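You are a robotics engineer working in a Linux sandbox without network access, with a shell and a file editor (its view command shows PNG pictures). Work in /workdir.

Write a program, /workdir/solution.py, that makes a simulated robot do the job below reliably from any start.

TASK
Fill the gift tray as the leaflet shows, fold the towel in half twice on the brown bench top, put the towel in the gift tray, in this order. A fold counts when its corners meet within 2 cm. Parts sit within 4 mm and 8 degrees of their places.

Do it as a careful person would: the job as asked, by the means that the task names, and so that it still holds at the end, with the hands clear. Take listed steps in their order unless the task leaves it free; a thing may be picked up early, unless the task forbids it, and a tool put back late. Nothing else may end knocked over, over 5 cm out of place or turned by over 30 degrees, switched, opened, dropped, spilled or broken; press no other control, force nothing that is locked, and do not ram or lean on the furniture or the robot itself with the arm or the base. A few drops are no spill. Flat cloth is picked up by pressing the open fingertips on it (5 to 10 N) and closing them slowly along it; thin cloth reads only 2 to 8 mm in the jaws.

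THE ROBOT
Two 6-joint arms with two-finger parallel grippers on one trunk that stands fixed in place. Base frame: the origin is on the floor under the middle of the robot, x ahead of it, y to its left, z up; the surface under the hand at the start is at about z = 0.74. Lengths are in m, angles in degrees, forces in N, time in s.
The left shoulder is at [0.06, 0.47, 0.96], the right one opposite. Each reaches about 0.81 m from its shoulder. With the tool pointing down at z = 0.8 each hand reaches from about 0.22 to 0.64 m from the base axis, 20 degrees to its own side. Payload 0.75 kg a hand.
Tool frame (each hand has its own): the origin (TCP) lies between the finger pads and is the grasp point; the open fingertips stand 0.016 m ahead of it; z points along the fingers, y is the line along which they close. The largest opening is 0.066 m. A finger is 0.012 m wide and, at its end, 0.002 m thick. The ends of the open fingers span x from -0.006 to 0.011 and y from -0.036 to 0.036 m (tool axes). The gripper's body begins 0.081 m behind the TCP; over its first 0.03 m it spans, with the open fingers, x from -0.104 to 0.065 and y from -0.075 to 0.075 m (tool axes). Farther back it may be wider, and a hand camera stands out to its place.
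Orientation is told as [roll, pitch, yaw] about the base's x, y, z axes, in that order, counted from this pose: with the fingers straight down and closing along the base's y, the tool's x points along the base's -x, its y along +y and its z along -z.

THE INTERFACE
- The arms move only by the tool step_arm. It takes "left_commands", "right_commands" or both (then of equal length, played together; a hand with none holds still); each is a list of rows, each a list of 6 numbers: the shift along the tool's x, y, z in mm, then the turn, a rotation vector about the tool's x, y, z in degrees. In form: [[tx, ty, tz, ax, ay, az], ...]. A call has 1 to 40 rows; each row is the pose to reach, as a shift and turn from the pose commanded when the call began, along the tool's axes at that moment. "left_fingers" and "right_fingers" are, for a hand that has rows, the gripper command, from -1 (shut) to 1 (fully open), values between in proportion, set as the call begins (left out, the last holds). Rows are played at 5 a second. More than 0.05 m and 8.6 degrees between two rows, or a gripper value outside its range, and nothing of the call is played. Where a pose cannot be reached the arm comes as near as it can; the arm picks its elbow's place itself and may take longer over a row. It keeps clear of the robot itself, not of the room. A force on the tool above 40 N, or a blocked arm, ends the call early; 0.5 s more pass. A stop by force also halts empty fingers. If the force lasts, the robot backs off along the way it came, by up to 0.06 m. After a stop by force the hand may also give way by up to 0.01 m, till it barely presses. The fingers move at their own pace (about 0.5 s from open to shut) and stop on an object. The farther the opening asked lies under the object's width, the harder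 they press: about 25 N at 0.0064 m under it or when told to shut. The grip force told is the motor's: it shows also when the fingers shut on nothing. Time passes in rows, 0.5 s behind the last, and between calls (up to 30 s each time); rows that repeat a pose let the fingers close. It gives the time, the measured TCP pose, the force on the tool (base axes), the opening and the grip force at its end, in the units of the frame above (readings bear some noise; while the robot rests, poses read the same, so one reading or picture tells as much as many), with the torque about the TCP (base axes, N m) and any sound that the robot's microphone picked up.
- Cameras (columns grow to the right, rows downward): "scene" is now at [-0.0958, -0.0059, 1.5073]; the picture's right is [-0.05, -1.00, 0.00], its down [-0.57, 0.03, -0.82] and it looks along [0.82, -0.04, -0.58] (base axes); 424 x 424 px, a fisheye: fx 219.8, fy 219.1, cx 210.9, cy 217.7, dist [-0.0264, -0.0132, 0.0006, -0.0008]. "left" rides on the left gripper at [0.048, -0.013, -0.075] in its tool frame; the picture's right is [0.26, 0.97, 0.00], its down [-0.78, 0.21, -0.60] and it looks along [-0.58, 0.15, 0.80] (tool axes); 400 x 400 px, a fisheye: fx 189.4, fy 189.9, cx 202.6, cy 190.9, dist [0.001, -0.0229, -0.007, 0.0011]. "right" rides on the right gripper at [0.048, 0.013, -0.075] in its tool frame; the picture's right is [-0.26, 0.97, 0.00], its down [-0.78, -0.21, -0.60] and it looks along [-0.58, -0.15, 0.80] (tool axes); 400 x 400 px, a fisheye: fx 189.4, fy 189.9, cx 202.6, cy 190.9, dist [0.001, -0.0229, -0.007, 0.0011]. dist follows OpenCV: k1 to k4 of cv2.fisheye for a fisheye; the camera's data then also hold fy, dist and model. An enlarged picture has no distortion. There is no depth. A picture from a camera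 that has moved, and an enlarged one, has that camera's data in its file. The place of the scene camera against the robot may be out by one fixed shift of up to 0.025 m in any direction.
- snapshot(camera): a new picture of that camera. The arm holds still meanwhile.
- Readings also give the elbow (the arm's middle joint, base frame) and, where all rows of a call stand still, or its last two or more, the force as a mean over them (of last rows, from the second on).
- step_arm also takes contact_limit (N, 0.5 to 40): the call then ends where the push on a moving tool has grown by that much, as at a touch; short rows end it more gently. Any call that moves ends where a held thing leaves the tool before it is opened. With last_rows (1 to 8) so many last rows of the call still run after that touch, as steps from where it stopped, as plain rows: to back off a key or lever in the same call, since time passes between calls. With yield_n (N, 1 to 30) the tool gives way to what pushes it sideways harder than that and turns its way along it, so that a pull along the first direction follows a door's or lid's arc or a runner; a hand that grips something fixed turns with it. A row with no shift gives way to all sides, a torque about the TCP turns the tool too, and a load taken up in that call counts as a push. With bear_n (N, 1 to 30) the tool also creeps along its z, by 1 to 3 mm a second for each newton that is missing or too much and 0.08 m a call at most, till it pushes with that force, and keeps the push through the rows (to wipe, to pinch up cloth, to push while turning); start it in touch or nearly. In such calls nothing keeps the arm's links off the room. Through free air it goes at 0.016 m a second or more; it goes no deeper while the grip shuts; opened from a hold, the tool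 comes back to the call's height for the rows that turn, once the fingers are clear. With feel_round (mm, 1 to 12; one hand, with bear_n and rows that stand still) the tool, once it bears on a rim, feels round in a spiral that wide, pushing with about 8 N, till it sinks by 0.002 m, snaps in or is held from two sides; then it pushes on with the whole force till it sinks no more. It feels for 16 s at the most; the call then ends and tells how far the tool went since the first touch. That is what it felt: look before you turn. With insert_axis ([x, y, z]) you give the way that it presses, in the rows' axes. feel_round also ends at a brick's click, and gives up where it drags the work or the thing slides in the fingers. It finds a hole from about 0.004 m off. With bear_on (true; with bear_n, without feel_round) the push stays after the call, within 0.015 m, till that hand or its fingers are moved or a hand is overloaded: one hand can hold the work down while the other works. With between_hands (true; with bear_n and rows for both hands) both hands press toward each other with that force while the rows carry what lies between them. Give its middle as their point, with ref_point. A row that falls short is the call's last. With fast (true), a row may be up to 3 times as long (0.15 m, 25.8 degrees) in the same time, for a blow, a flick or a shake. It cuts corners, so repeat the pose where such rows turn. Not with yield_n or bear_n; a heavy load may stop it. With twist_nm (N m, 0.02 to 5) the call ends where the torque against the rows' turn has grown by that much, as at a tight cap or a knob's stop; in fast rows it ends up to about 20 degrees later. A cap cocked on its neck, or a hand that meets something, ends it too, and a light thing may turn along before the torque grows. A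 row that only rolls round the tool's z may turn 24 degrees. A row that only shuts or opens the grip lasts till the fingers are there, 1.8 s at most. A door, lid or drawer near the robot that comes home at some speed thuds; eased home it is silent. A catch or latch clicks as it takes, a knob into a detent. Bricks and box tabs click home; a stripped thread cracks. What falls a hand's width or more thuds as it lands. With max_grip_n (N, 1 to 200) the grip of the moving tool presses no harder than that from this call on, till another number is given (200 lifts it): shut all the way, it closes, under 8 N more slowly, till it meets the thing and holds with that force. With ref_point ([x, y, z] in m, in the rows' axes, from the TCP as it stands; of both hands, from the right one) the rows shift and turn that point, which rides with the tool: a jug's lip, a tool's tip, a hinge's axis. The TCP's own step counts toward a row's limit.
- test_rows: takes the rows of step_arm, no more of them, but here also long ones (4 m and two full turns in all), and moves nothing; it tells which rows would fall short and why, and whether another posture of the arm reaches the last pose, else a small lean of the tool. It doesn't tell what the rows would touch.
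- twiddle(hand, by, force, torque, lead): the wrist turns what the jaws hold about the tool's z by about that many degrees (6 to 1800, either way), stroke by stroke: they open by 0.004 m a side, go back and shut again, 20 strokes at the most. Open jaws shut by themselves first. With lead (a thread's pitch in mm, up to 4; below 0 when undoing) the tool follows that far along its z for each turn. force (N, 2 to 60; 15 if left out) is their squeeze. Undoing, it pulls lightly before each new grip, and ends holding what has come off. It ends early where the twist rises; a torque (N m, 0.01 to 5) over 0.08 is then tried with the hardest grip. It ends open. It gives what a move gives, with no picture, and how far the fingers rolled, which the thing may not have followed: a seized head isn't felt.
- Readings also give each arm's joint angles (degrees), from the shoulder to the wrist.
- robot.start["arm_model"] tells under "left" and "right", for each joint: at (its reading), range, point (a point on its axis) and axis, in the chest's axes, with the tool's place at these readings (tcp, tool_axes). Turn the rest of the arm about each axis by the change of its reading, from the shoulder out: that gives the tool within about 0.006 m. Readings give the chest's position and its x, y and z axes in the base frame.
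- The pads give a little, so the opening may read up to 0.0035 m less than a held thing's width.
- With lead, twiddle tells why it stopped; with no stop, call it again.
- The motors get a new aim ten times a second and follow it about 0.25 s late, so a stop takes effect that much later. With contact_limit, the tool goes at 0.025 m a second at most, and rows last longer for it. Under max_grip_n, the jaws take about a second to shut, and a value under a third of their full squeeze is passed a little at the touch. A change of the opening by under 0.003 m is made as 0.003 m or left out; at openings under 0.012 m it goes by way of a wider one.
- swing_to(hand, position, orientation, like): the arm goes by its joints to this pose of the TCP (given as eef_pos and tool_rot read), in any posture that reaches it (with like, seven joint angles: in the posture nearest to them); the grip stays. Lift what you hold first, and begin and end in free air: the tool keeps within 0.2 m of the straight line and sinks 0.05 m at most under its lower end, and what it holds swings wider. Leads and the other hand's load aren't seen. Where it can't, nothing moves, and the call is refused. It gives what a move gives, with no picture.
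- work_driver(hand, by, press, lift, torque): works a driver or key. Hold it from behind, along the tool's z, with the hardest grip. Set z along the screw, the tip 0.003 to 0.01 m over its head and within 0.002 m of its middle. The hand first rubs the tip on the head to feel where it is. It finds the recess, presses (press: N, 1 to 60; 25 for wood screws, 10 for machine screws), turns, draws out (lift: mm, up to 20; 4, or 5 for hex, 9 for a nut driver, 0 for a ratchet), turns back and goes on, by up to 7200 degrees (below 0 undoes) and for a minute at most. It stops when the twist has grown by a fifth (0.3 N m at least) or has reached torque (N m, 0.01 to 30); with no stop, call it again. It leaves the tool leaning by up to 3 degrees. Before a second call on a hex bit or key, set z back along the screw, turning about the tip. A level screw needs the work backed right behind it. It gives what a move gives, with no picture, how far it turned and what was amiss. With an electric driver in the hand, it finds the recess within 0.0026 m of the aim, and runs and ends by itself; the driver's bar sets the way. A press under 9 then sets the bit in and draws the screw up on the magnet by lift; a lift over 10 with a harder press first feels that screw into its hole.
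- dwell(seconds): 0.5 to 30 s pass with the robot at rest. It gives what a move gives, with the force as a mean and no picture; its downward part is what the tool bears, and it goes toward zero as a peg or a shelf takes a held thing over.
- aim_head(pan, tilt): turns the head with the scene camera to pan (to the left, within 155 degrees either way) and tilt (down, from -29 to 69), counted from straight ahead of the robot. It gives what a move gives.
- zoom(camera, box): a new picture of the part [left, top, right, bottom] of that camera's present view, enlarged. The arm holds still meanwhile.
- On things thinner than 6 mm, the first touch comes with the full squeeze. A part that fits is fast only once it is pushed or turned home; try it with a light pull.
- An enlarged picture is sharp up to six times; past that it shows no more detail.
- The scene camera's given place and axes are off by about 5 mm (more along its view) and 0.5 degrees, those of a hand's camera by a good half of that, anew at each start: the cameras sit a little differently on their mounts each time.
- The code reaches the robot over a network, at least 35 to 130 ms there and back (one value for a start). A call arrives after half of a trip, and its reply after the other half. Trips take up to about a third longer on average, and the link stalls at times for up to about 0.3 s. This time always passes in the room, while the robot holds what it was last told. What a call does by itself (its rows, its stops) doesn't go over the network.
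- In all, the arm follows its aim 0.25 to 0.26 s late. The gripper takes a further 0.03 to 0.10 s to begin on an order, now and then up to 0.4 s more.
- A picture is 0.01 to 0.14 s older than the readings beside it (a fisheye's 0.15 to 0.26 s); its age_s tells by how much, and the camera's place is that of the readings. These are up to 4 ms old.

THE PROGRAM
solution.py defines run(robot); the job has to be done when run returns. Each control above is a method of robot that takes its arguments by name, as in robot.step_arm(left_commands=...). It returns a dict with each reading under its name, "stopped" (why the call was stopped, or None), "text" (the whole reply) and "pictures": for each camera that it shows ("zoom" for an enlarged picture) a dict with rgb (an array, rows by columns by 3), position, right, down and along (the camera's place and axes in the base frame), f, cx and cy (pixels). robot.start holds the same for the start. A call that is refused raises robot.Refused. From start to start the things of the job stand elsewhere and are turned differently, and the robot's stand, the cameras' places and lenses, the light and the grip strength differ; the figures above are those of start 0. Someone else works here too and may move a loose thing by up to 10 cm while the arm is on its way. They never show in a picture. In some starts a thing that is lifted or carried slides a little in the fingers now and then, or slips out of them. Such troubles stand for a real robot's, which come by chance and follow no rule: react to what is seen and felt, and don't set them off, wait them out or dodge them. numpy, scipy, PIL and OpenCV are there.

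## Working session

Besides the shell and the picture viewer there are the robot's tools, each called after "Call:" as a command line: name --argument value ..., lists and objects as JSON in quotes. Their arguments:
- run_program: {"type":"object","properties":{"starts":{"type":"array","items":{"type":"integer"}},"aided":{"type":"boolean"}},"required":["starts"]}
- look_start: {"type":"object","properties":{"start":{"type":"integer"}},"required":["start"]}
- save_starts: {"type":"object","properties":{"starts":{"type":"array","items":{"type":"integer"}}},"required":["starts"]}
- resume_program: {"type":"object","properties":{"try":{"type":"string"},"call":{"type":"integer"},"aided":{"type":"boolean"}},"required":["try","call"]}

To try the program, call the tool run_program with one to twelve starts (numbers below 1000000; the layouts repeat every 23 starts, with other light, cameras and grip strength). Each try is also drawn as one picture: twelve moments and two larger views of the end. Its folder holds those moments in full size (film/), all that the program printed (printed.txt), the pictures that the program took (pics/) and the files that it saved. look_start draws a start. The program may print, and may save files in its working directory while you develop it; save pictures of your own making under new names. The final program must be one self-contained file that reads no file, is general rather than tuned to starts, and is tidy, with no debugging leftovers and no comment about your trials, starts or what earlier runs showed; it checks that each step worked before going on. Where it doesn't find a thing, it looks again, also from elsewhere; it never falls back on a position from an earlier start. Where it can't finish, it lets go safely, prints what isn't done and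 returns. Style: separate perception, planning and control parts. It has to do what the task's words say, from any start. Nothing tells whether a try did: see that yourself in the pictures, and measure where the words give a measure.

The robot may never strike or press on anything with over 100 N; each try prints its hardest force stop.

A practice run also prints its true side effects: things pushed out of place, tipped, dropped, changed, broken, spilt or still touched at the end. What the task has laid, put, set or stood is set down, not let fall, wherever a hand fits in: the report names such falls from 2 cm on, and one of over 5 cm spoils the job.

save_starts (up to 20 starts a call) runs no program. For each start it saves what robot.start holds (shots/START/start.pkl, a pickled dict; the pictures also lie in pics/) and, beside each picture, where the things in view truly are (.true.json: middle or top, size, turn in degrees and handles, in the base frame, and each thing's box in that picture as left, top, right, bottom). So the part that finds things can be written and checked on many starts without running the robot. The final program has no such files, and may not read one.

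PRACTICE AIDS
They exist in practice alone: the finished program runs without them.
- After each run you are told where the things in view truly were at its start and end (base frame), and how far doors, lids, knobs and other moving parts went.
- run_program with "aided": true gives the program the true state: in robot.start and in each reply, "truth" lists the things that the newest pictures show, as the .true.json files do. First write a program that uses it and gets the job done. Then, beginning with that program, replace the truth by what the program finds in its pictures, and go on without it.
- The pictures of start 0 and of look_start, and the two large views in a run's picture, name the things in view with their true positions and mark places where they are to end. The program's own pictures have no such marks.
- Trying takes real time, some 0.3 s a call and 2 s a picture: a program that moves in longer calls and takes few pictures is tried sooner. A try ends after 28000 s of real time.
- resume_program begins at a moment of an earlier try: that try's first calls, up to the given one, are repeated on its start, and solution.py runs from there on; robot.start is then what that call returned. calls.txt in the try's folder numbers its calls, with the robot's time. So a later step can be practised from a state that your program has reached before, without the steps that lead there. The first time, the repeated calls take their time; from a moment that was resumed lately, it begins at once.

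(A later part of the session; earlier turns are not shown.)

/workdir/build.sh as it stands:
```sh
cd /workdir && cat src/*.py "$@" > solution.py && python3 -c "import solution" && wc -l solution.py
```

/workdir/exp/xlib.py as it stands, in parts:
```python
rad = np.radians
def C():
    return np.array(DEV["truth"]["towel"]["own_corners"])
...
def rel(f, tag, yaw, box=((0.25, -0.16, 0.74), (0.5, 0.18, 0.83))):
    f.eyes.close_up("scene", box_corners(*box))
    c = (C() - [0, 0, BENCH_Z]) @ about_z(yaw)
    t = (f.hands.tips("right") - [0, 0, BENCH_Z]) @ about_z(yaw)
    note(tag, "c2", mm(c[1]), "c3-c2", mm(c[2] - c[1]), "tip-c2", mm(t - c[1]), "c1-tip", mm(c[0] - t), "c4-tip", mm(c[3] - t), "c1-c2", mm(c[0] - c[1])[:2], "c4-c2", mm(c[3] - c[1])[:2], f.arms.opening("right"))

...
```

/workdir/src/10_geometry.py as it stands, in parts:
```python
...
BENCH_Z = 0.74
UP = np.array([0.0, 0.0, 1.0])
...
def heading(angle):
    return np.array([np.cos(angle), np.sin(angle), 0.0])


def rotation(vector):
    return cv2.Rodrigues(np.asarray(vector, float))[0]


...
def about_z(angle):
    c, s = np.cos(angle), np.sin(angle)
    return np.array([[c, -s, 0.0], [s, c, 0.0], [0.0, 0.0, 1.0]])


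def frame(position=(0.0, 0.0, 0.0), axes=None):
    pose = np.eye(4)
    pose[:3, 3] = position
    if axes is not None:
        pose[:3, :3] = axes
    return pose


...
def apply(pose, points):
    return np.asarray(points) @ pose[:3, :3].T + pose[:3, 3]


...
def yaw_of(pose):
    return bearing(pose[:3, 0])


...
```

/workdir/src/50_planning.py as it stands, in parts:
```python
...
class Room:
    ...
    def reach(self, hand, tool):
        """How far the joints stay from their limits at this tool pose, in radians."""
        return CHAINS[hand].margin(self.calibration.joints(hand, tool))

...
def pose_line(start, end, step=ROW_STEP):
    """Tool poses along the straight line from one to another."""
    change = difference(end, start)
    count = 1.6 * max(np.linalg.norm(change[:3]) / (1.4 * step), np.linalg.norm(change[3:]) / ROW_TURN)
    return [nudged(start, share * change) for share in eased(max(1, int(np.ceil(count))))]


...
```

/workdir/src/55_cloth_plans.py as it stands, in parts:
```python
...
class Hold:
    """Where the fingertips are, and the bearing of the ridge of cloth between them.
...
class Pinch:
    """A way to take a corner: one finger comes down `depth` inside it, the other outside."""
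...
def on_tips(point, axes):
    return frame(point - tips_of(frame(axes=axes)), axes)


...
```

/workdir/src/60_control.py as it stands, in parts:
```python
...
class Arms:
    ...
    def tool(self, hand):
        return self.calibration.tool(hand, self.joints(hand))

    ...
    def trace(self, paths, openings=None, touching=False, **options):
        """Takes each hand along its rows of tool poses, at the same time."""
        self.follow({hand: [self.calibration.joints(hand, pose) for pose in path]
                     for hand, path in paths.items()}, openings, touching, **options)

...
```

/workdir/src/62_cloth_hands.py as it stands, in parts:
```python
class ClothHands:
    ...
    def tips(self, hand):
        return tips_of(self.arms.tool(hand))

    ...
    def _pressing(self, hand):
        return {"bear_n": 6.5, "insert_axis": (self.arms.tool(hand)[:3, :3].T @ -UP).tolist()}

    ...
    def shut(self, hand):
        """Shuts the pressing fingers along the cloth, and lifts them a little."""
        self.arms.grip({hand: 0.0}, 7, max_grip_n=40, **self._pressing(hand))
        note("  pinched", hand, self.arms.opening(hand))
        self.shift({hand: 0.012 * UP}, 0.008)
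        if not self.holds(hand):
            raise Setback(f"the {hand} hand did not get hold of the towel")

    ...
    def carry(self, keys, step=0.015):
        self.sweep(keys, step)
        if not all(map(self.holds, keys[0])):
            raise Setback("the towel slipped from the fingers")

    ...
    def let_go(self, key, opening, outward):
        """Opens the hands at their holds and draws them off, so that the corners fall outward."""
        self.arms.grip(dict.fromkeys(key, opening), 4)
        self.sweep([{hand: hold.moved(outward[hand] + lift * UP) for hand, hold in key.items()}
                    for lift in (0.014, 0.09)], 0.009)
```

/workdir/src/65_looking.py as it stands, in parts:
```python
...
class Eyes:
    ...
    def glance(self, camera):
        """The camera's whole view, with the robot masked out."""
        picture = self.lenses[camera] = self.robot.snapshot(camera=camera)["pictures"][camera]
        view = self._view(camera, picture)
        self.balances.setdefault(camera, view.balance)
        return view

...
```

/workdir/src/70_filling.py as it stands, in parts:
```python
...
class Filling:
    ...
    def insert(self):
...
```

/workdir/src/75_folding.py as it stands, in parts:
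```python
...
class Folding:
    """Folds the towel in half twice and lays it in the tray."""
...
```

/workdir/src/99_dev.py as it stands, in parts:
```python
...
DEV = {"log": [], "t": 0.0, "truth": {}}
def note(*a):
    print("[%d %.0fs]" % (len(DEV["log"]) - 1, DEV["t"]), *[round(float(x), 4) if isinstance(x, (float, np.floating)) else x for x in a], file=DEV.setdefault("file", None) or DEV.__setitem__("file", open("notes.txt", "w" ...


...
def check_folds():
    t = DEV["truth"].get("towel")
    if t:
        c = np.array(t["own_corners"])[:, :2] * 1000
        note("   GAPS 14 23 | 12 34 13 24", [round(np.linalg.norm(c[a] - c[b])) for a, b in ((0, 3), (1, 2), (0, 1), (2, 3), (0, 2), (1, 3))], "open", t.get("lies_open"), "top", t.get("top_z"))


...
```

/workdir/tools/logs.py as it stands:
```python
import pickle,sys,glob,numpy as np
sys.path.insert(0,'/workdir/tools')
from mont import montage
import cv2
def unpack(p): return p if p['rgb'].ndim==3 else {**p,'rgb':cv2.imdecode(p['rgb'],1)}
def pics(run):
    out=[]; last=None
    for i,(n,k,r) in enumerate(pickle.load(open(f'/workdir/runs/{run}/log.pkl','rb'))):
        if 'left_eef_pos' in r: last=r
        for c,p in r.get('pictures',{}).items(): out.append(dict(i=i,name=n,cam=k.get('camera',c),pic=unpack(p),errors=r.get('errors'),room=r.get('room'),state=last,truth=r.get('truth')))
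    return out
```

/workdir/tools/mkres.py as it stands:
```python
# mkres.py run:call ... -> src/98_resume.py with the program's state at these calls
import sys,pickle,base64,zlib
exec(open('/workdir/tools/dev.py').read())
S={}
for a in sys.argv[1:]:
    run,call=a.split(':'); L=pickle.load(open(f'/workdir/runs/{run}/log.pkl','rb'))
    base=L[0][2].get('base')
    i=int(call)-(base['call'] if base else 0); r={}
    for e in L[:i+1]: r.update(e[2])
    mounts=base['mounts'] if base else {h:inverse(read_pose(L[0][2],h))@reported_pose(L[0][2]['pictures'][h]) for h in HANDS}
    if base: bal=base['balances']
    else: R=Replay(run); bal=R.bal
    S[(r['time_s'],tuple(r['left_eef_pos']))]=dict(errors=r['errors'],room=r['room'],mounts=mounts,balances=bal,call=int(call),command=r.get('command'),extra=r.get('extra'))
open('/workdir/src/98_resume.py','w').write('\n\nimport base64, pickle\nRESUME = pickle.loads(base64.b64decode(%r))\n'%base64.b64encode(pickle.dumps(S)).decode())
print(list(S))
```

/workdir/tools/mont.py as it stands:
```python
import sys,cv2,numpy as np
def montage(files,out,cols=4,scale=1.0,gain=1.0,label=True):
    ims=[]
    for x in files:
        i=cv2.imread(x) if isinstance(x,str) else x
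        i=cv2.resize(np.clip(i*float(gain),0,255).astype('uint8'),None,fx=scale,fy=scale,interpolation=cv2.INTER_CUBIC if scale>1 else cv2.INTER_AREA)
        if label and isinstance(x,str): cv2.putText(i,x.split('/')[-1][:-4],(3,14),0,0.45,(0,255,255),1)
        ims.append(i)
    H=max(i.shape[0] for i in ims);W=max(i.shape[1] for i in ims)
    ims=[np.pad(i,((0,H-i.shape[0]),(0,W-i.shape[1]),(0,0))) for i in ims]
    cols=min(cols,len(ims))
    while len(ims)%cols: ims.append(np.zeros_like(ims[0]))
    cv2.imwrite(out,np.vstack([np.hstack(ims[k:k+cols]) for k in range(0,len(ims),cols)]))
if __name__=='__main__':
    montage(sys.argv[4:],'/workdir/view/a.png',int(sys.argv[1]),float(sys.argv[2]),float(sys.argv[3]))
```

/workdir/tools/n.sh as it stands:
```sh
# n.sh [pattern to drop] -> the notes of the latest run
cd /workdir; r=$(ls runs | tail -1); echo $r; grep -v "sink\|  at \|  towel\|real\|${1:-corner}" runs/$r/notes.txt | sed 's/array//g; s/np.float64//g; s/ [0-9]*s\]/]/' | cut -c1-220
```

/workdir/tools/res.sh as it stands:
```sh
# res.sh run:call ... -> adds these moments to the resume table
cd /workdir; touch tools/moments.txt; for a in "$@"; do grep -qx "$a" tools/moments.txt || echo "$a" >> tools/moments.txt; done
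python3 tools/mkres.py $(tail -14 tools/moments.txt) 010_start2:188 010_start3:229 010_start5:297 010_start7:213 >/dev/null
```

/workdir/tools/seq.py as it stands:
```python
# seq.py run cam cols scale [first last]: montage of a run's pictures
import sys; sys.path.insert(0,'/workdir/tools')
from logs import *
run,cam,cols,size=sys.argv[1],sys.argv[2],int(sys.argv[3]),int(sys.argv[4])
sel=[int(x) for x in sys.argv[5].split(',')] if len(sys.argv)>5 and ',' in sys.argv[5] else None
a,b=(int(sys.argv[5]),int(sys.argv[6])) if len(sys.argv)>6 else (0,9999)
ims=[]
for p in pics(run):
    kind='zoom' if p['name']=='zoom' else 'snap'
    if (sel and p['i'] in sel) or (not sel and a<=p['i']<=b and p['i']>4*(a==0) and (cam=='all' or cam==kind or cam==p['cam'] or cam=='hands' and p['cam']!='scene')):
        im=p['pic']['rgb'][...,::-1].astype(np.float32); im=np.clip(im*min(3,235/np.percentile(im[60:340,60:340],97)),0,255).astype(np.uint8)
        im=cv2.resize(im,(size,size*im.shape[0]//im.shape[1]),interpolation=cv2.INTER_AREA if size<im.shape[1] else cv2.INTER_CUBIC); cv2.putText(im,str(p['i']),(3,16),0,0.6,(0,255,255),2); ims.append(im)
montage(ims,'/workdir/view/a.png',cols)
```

View /workdir/view/a.png

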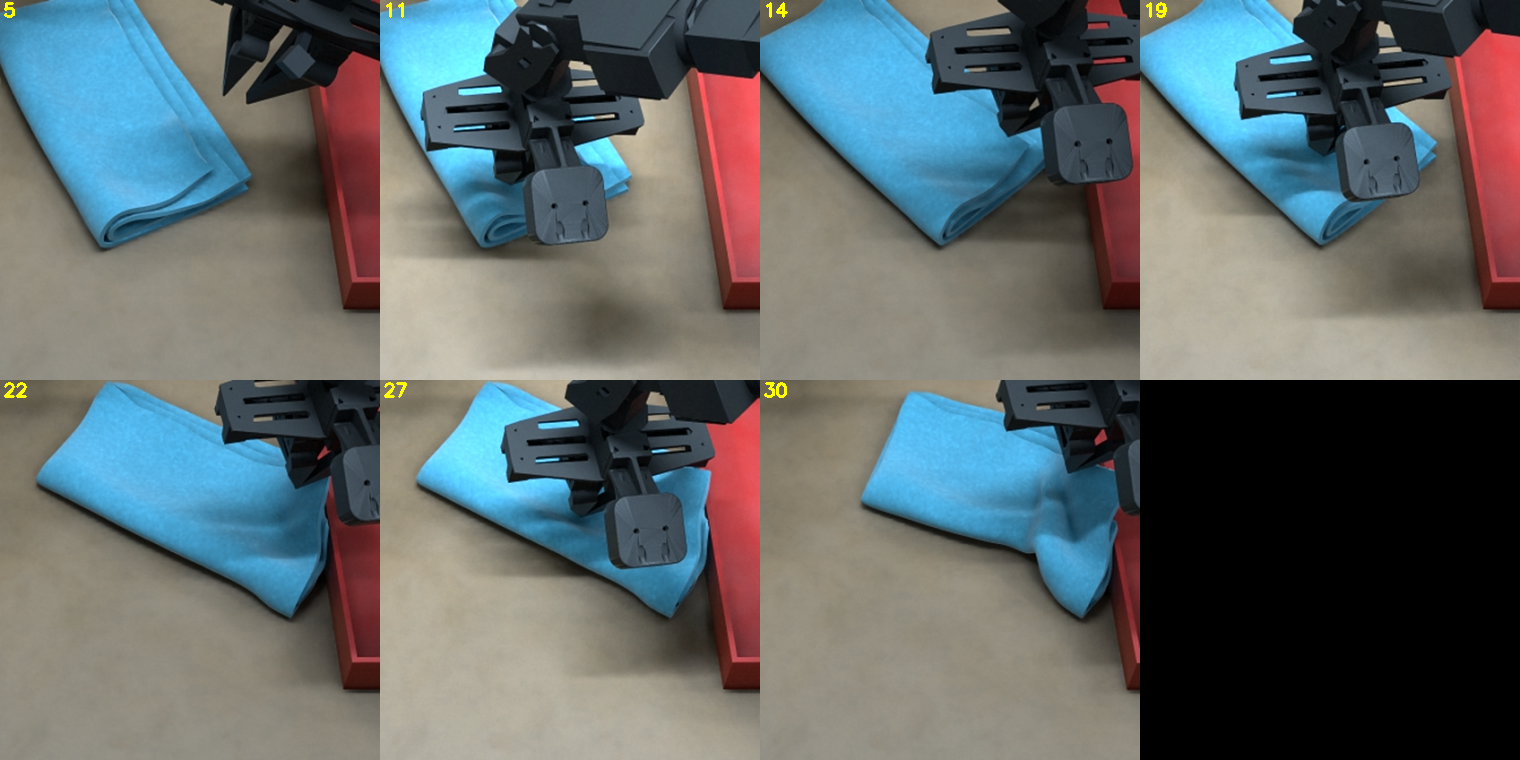

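```bash
cd /workdir && cat > exp/x3.py <<'EOF'

def holds2(corner, aside, height, turn, slant, ahead=0.026):
    yaw, turn = yaw_of(corner), np.radians(turn)
    return {"right": Hold(apply(corner, [ahead, aside, height]), yaw - turn, np.radians(slant)),
            "left": Hold(apply(corner, [0.231, aside + 0.004, height]), yaw + turn)}

def experiment(place):
    f = Folding(place)
    yaw = rad(24.6)
    corner = frame(C()[1] * [1, 1, 0] + BENCH_Z * UP if "towel" in DEV["truth"] else None, about_z(yaw))
    f.hands.carry([holds2(corner, *key) for key in KEYS[:SPLIT]], 0.012)
    rel(f, "key", yaw)
    corner[:3, 3] = C()[1] * [1, 1, 0] + BENCH_Z * UP
    for key in KEYS[SPLIT:]:
        f.hands.carry([holds2(corner, *key)], 0.012)
        rel(f, "key", yaw)
    f.eyes.glance("right")
    f.hands.let_go(holds2(corner, *KEYS[-1]), 0.018,
                   {"right": -0.025 * heading(yaw + 0.95), "left": 0.02 * heading(yaw - 0.95)})
    rel(f, "off", yaw, ((0.33, -0.13, 0.74), (0.44, 0.03, 0.78)))
    check_folds()
EOF
cat > exp/p.py <<'EOF'

KEYS = ((0.19, 0.05, -35, 0), (0.16, 0.085, -18, 10), (0.12, 0.10, 0, 25), (0.08, 0.085, 15, 35), (0.045, 0.055, 30, 35), (0.02, 0.024, 40, 30))
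SPLIT = 3
EOF
sh build.sh exp/xlib.py exp/x3.py exp/p.py
```

```text
2733 solution.py
```

Call:
resume_program --try "059_start2" --call 283 --aided true

```text
start 2: the program ran to its end; ended at 526 s after 16 calls; force stops 0; side effects: none; picture: runs/061_start2/film.png
truly, at the start (base frame, m): gift tray middle [0.449, -0.286, 0.76], turned 91.0 degrees; hair mask jar middle [0.4, -0.053, 0.765], turned 105.0 degrees; shampoo bar box middle [0.33, -0.08, 0.775], turned -94.0 degrees; hair oil bottle middle [0.508, -0.047, 0.785], turned -54.0 degrees; hair tie box middle [0.509, 0.024, 0.78], turned 73.0 degrees; hair mist bottle middle [0.579, -0.033, 0.789], turned -60.0 degrees; conditioner bottle middle [0.283, 0.023, 0.799], turned -172.0 degrees; towel middle [0.404, 0.303, 0.757], its own corners [[0.321, 0.422, 0.743], [0.415, 0.323, 0.743], [0.549, 0.191, 0.743], [0.3, 0.17, 0.743]], 36% lying open; brown bench top top [0.605, 0.02, 0.74], turned -90.0 degrees; gift tray top [0.449, -0.253, 0.744], turned 91.0 degrees
truly, at the end (base frame, m): gift tray middle [0.451, -0.285, 0.76], turned 91.0 degrees; hair mask jar middle [0.575, -0.372, 0.769], turned 90.0 degrees; shampoo bar box middle [0.518, -0.372, 0.779], turned -89.0 degrees; hair oil bottle middle [0.47, -0.373, 0.789], turned -100.0 degrees; hair tie box middle [0.423, -0.374, 0.784], turned 91.0 degrees; hair mist bottle middle [0.378, -0.374, 0.793], turned -134.0 degrees; conditioner bottle middle [0.325, -0.375, 0.803], turned 144.0 degrees; towel middle [0.475, -0.005, 0.752], its own corners [[0.399, -0.093, 0.761], [0.391, -0.103, 0.743], [0.398, -0.106, 0.748], [0.388, -0.111, 0.753]], 27% lying open; brown bench top top [0.605, 0.02, 0.74],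 turned -90.0 degrees; gift tray top [0.451, -0.252, 0.744], turned 91.0 degrees; gift set leaflet middle [0.753, -0.242, 0.873], turned -85.0 degrees
```

```bash
cd /workdir && sh tools/n.sh; cat > exp/p.py <<'EOF'

KEYS = ((0.19, 0.035, -35, 0), (0.15, 0.045, -18, 10), (0.11, 0.048, 0, 20), (0.07, 0.045, 15, 30), (0.04, 0.04, 30, 30), (0.022, 0.028, 40, 30))
SPLIT = 3
EOF
sh build.sh exp/xlib.py exp/x3.py exp/p.py;  python3 tools/seq.py $(ls runs | tail -1) all 6 300 4 99; cp view/a.png view/b.png
```

```text
061_start2
[6] key c2 [314, -256, 3] c3-c2 [6, -5, 11] tip-c2 [28, 118, 91] c1-tip [3, 4, -2] c4-tip [-4, -9, 25] c1-c2 [32, 122] c4-c2 [24, 109] 0.0036
[8] key c2 [314, -256, 3] c3-c2 [6, -5, 11] tip-c2 [28, 75, 79] c1-tip [3, 4, -2] c4-tip [-8, -13, 22] c1-c2 [32, 79] c4-c2 [20, 62] 0.0036
[10] key c2 [314, -256, 3] c3-c2 [6, -5, 11] tip-c2 [28, 40, 51] c1-tip [3, 2, -2] c4-tip [-11, -11, 23] c1-c2 [32, 43] c4-c2 [17, 30] 0.0036
[12] key c2 [314, -258, 3] c3-c2 [6, -5, 13] tip-c2 [27, 18, 20] c1-tip [4, 1, -2] c4-tip [-9, -6, 26] c1-c2 [31, 19] c4-c2 [18, 11] 0.004
[16] off c2 [313, -256, 3] c3-c2 [5, -6, 5] tip-c2 [11, -1, 106] c1-tip [1, 7, -88] c4-tip [-17, -5, -96] c1-c2 [11, 6] c4-c2 [-6, -6] 0.0176
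[16]    GAPS 14 23 | 12 34 13 24 [21, 8, 13, 11, 13, 9] open 0.27 top 0.776
2733 solution.py
```

Call:
resume_program --try "059_start2" --call 283 --aided true

```text
start 2: the program ran to its end; ended at 524 s after 16 calls; force stops 0; side effects: none; picture: runs/062_start2/film.png
truly, at the start (base frame, m): gift tray middle [0.449, -0.286, 0.76], turned 91.0 degrees; hair mask jar middle [0.4, -0.053, 0.765], turned 105.0 degrees; shampoo bar box middle [0.33, -0.08, 0.775], turned -94.0 degrees; hair oil bottle middle [0.508, -0.047, 0.785], turned -54.0 degrees; hair tie box middle [0.509, 0.024, 0.78], turned 73.0 degrees; hair mist bottle middle [0.579, -0.033, 0.789], turned -60.0 degrees; conditioner bottle middle [0.283, 0.023, 0.799], turned -172.0 degrees; towel middle [0.404, 0.303, 0.757], its own corners [[0.321, 0.422, 0.743], [0.415, 0.323, 0.743], [0.549, 0.191, 0.743], [0.3, 0.17, 0.743]], 36% lying open; brown bench top top [0.605, 0.02, 0.74], turned -90.0 degrees; gift tray top [0.449, -0.253, 0.744], turned 91.0 degrees
truly, at the end (base frame, m): gift tray middle [0.451, -0.285, 0.76], turned 91.0 degrees; hair mask jar middle [0.575, -0.372, 0.769], turned 90.0 degrees; shampoo bar box middle [0.518, -0.372, 0.779], turned -89.0 degrees; hair oil bottle middle [0.47, -0.373, 0.789], turned -100.0 degrees; hair tie box middle [0.423, -0.374, 0.784], turned 91.0 degrees; hair mist bottle middle [0.378, -0.374, 0.793], turned -134.0 degrees; conditioner bottle middle [0.325, -0.375, 0.803], turned 144.0 degrees; towel middle [0.478, -0.007, 0.752], its own corners [[0.398, -0.093, 0.764], [0.391, -0.106, 0.743], [0.398, -0.109, 0.75], [0.386, -0.109, 0.751]], 27% lying open; brown bench top top [0.605, 0.02, 0.74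], turned -90.0 degrees; gift tray top [0.451, -0.252, 0.744], turned 91.0 degrees; gift set leaflet middle [0.753, -0.242, 0.873], turned -85.0 degrees
```

```bash
cd /workdir && sh tools/n.sh; python3 tools/seq.py $(ls runs | tail -1) all 6 300 4 99; python3 -c "
import cv2,numpy as np
a,b=cv2.imread('view/b.png'),cv2.imread('view/a.png'); cv2.imwrite('view/a.png',np.vstack([a,b]))"
```

```text
062_start2
[6] key c2 [314, -257, 3] c3-c2 [6, -5, 11] tip-c2 [28, 111, 40] c1-tip [4, 4, -3] c4-tip [-2, -9, 27] c1-c2 [32, 115] c4-c2 [26, 102] 0.0036
[8] key c2 [314, -257, 3] c3-c2 [6, -5, 11] tip-c2 [27, 67, 40] c1-tip [4, 3, -2] c4-tip [-5, -12, 26] c1-c2 [31, 70] c4-c2 [22, 55] 0.0036
[10] key c2 [314, -257, 3] c3-c2 [6, -6, 11] tip-c2 [27, 35, 35] c1-tip [4, 1, -2] c4-tip [-9, -10, 25] c1-c2 [31, 36] c4-c2 [18, 25] 0.0036
[12] key c2 [313, -259, 3] c3-c2 [5, -6, 11] tip-c2 [28, 20, 24] c1-tip [4, 1, -2] c4-tip [-9, -7, 27] c1-c2 [32, 21] c4-c2 [19, 12] 0.0036
[16] off c2 [311, -259, 3] c3-c2 [5, -6, 7] tip-c2 [13, 1, 110] c1-tip [-1, 8, -89] c4-tip [-18, -2, -102] c1-c2 [12, 9] c4-c2 [-6, -1] 0.0176
[16]    GAPS 14 23 | 12 34 13 24 [20, 8, 15, 12, 16, 6] open 0.27 top 0.774
```

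View /workdir/view/a.png

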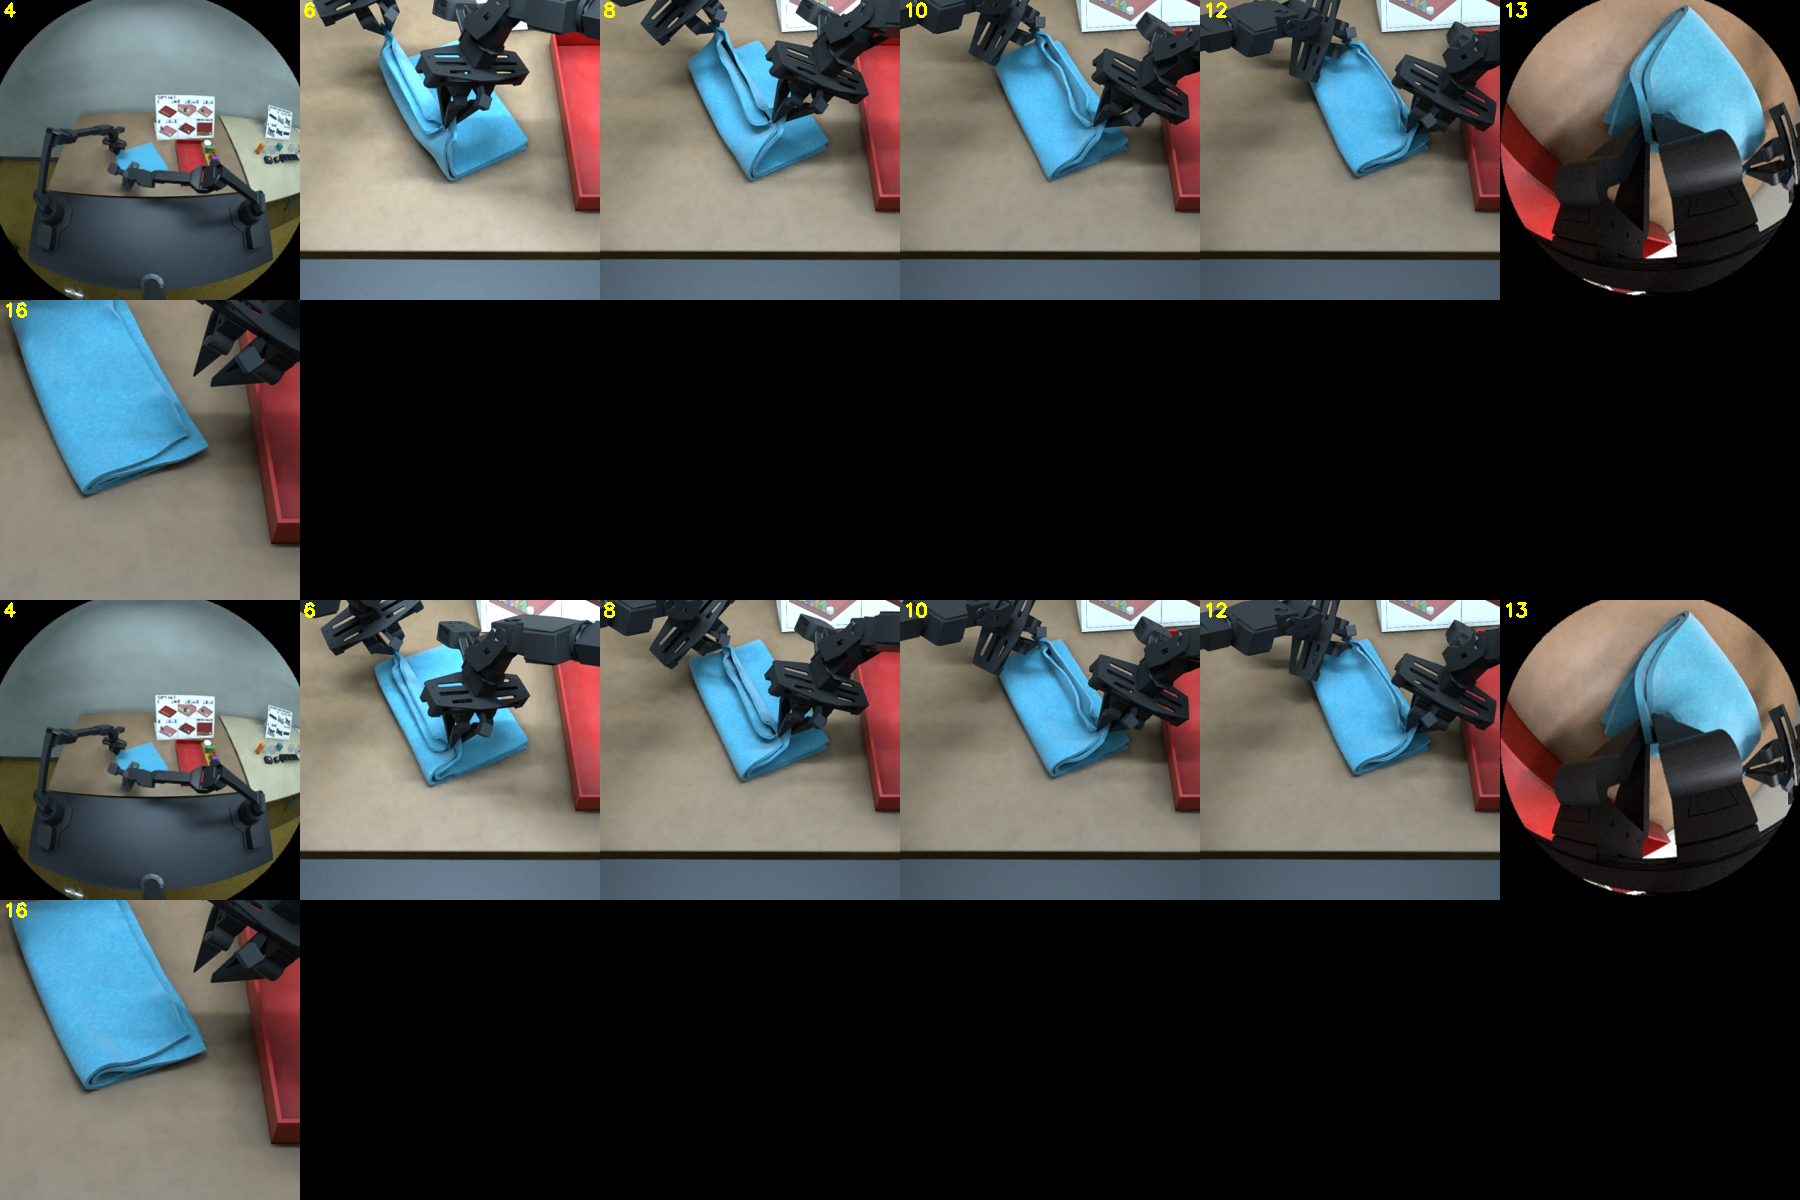

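```bash
cd /workdir && sh tools/res.sh 059_start2:266 059_start2:253 && cat >> exp/xlib.py <<'EOF'

def roll(f, hand, hold, steps, yaw, opening):
    side, axes = np.sign(hold.slant), f.arms.tool(hand)[:3, :3]
    inward = side * heading(hold.ridge + np.pi / 2)
    pin = f.hands.tips(hand) + opening / 2 * (np.cos(hold.slant) * inward + abs(np.sin(hold.slant)) * UP)
    for opening, rise in steps:
        slant = side * np.arcsin(rise / opening)
        point = pin - opening / 2 * np.cos(slant) * inward - rise / 2 * UP
        pose = on_tips(point, rotation((slant - hold.slant) * heading(hold.ridge)) @ axes)
        path = pose_line(f.arms.tool(hand), pose, 0.01)
        note("reach", np.degrees(f.room.reach(hand, pose)))
        assert f.room.reach(hand, pose) > 0.02
        f.arms.trace({hand: path + path[-1:] * 4}, {hand: opening}, True, **f.hands._pressing(hand))
        rel(f, "roll", yaw)
        f.eyes.glance(hand)
EOF
cat > exp/x1.py <<'EOF'

def experiment(place):
    f = Folding(place)
    yaw = rad(24.6)
    two = Pinch(depth=0.036, opening=0.05, thickness=0.006, rise=0.0045)
    hold = two.hold(np.array([0.291, 0.124, BENCH_Z]), yaw - rad(45), True)
    rel(f, "pressed", yaw)
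    roll(f, "right", hold, ((0.036, 0.0045), (0.027, 0.0045), (0.027, -0.005), (0.024, -0.011), (0.014, -0.006)), yaw, two.opening)
    f.hands.shut("right")
    rel(f, "shut", yaw)
    f.eyes.glance("right")
EOF
sh build.sh exp/xlib.py exp/x1.py
```

```text
2735 solution.py
```

Call:
resume_program --try "059_start2" --call 266 --aided true

```text
start 2: the program ran to its end; ended at 486 s after 24 calls; force stops 0; side effects: hair towel is still touched; picture: runs/063_start2/film.png
truly, at the start (base frame, m): gift tray middle [0.449, -0.286, 0.76], turned 91.0 degrees; hair mask jar middle [0.4, -0.053, 0.765], turned 105.0 degrees; shampoo bar box middle [0.33, -0.08, 0.775], turned -94.0 degrees; hair oil bottle middle [0.508, -0.047, 0.785], turned -54.0 degrees; hair tie box middle [0.509, 0.024, 0.78], turned 73.0 degrees; hair mist bottle middle [0.579, -0.033, 0.789], turned -60.0 degrees; conditioner bottle middle [0.283, 0.023, 0.799], turned -172.0 degrees; towel middle [0.404, 0.303, 0.757], its own corners [[0.321, 0.422, 0.743], [0.415, 0.323, 0.743], [0.549, 0.191, 0.743], [0.3, 0.17, 0.743]], 36% lying open; brown bench top top [0.605, 0.02, 0.74], turned -90.0 degrees; gift tray top [0.449, -0.253, 0.744], turned 91.0 degrees
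truly, at the end (base frame, m): gift tray middle [0.451, -0.285, 0.76], turned 91.0 degrees; hair mask jar middle [0.575, -0.372, 0.769], turned 90.0 degrees; shampoo bar box middle [0.518, -0.372, 0.779], turned -89.0 degrees; conditioner bottle middle [0.325, -0.375, 0.803], turned 144.0 degrees; towel middle [0.447, 0.057, 0.746], its own corners [[0.326, 0.125, 0.762], [0.383, -0.103, 0.743], [0.391, -0.106, 0.754], [0.33, 0.11, 0.78]], 50% lying open; brown bench top top [0.605, 0.02, 0.74], turned -90.0 degrees
```

```bash
cd /workdir && sh tools/n.sh; cat > tools/tips.py <<'EOF'
# tips.py [run] -> the hand pictures of a run, cropped round the fingertips
import sys,os,cv2,numpy as np
sys.path.insert(0,'/workdir/tools')
from logs import pics
from mont import montage
run=sys.argv[1] if len(sys.argv)>1 else sorted(os.listdir('/workdir/runs'))[-1]
ims=[]
for p in pics(run):
    if p['cam']!='scene' and p['i']>3 and p['name']=='snapshot':
        im=cv2.resize(np.ascontiguousarray(p['pic']['rgb'][80:230,125:275,::-1]),(300,300),interpolation=cv2.INTER_CUBIC)
        cv2.putText(im,str(p['i']),(3,18),0,0.6,(0,255,255),2); ims.append(im)
montage(ims[-12:],'/workdir/view/a.png',6)
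EOF
python3 tools/tips.py
```

```text
063_start2
[5] pressed c2 [310, -263, 3] c3-c2 [6, -6, 11] tip-c2 [17, 245, 3] c1-tip [-7, 12, -3] c4-tip [-12, -1, 15] c1-c2 [10, 257] c4-c2 [5, 244] 0.0504
[5] reach 7.4587
[7] roll c2 [308, -257, 3] c3-c2 [5, -6, 11] tip-c2 [21, 238, 3] c1-tip [-8, 16, -3] c4-tip [-17, 5, 15] c1-c2 [13, 254] c4-c2 [5, 243] 0.0356
[8] reach 7.3333
[10] roll c2 [307, -255, 3] c3-c2 [5, -6, 11] tip-c2 [31, 233, 3] c1-tip [-5, 12, -2] c4-tip [-17, 6, 20] c1-c2 [25, 245] c4-c2 [14, 239] 0.0256
[11] reach 6.3982
[13] roll c2 [306, -254, 3] c3-c2 [5, -6, 11] tip-c2 [35, 234, 8] c1-tip [-4, 11, 2] c4-tip [-12, 1, 20] c1-c2 [31, 245] c4-c2 [23, 235] 0.0266
[14] reach 1.3039
[16] roll c2 [305, -254, 3] c3-c2 [6, -5, 11] tip-c2 [36, 229, 11] c1-tip [-3, 9, 5] c4-tip [-7, -5, 20] c1-c2 [33, 238] c4-c2 [29, 223] 0.0238
[17] reach 1.5062
[19] roll c2 [306, -254, 3] c3-c2 [6, -5, 11] tip-c2 [37, 228, 9] c1-tip [1, 6, 3] c4-tip [0, -12, 17] c1-c2 [38, 234] c4-c2 [37, 216] 0.0137
[21]   pinched right 0.0036
[23] shut c2 [305, -253, 3] c3-c2 [6, -6, 11] tip-c2 [40, 226, 18] c1-tip [3, 5, 1] c4-tip [0, -10, 19] c1-c2 [43, 231] c4-c2 [40, 216] 0.0036
```

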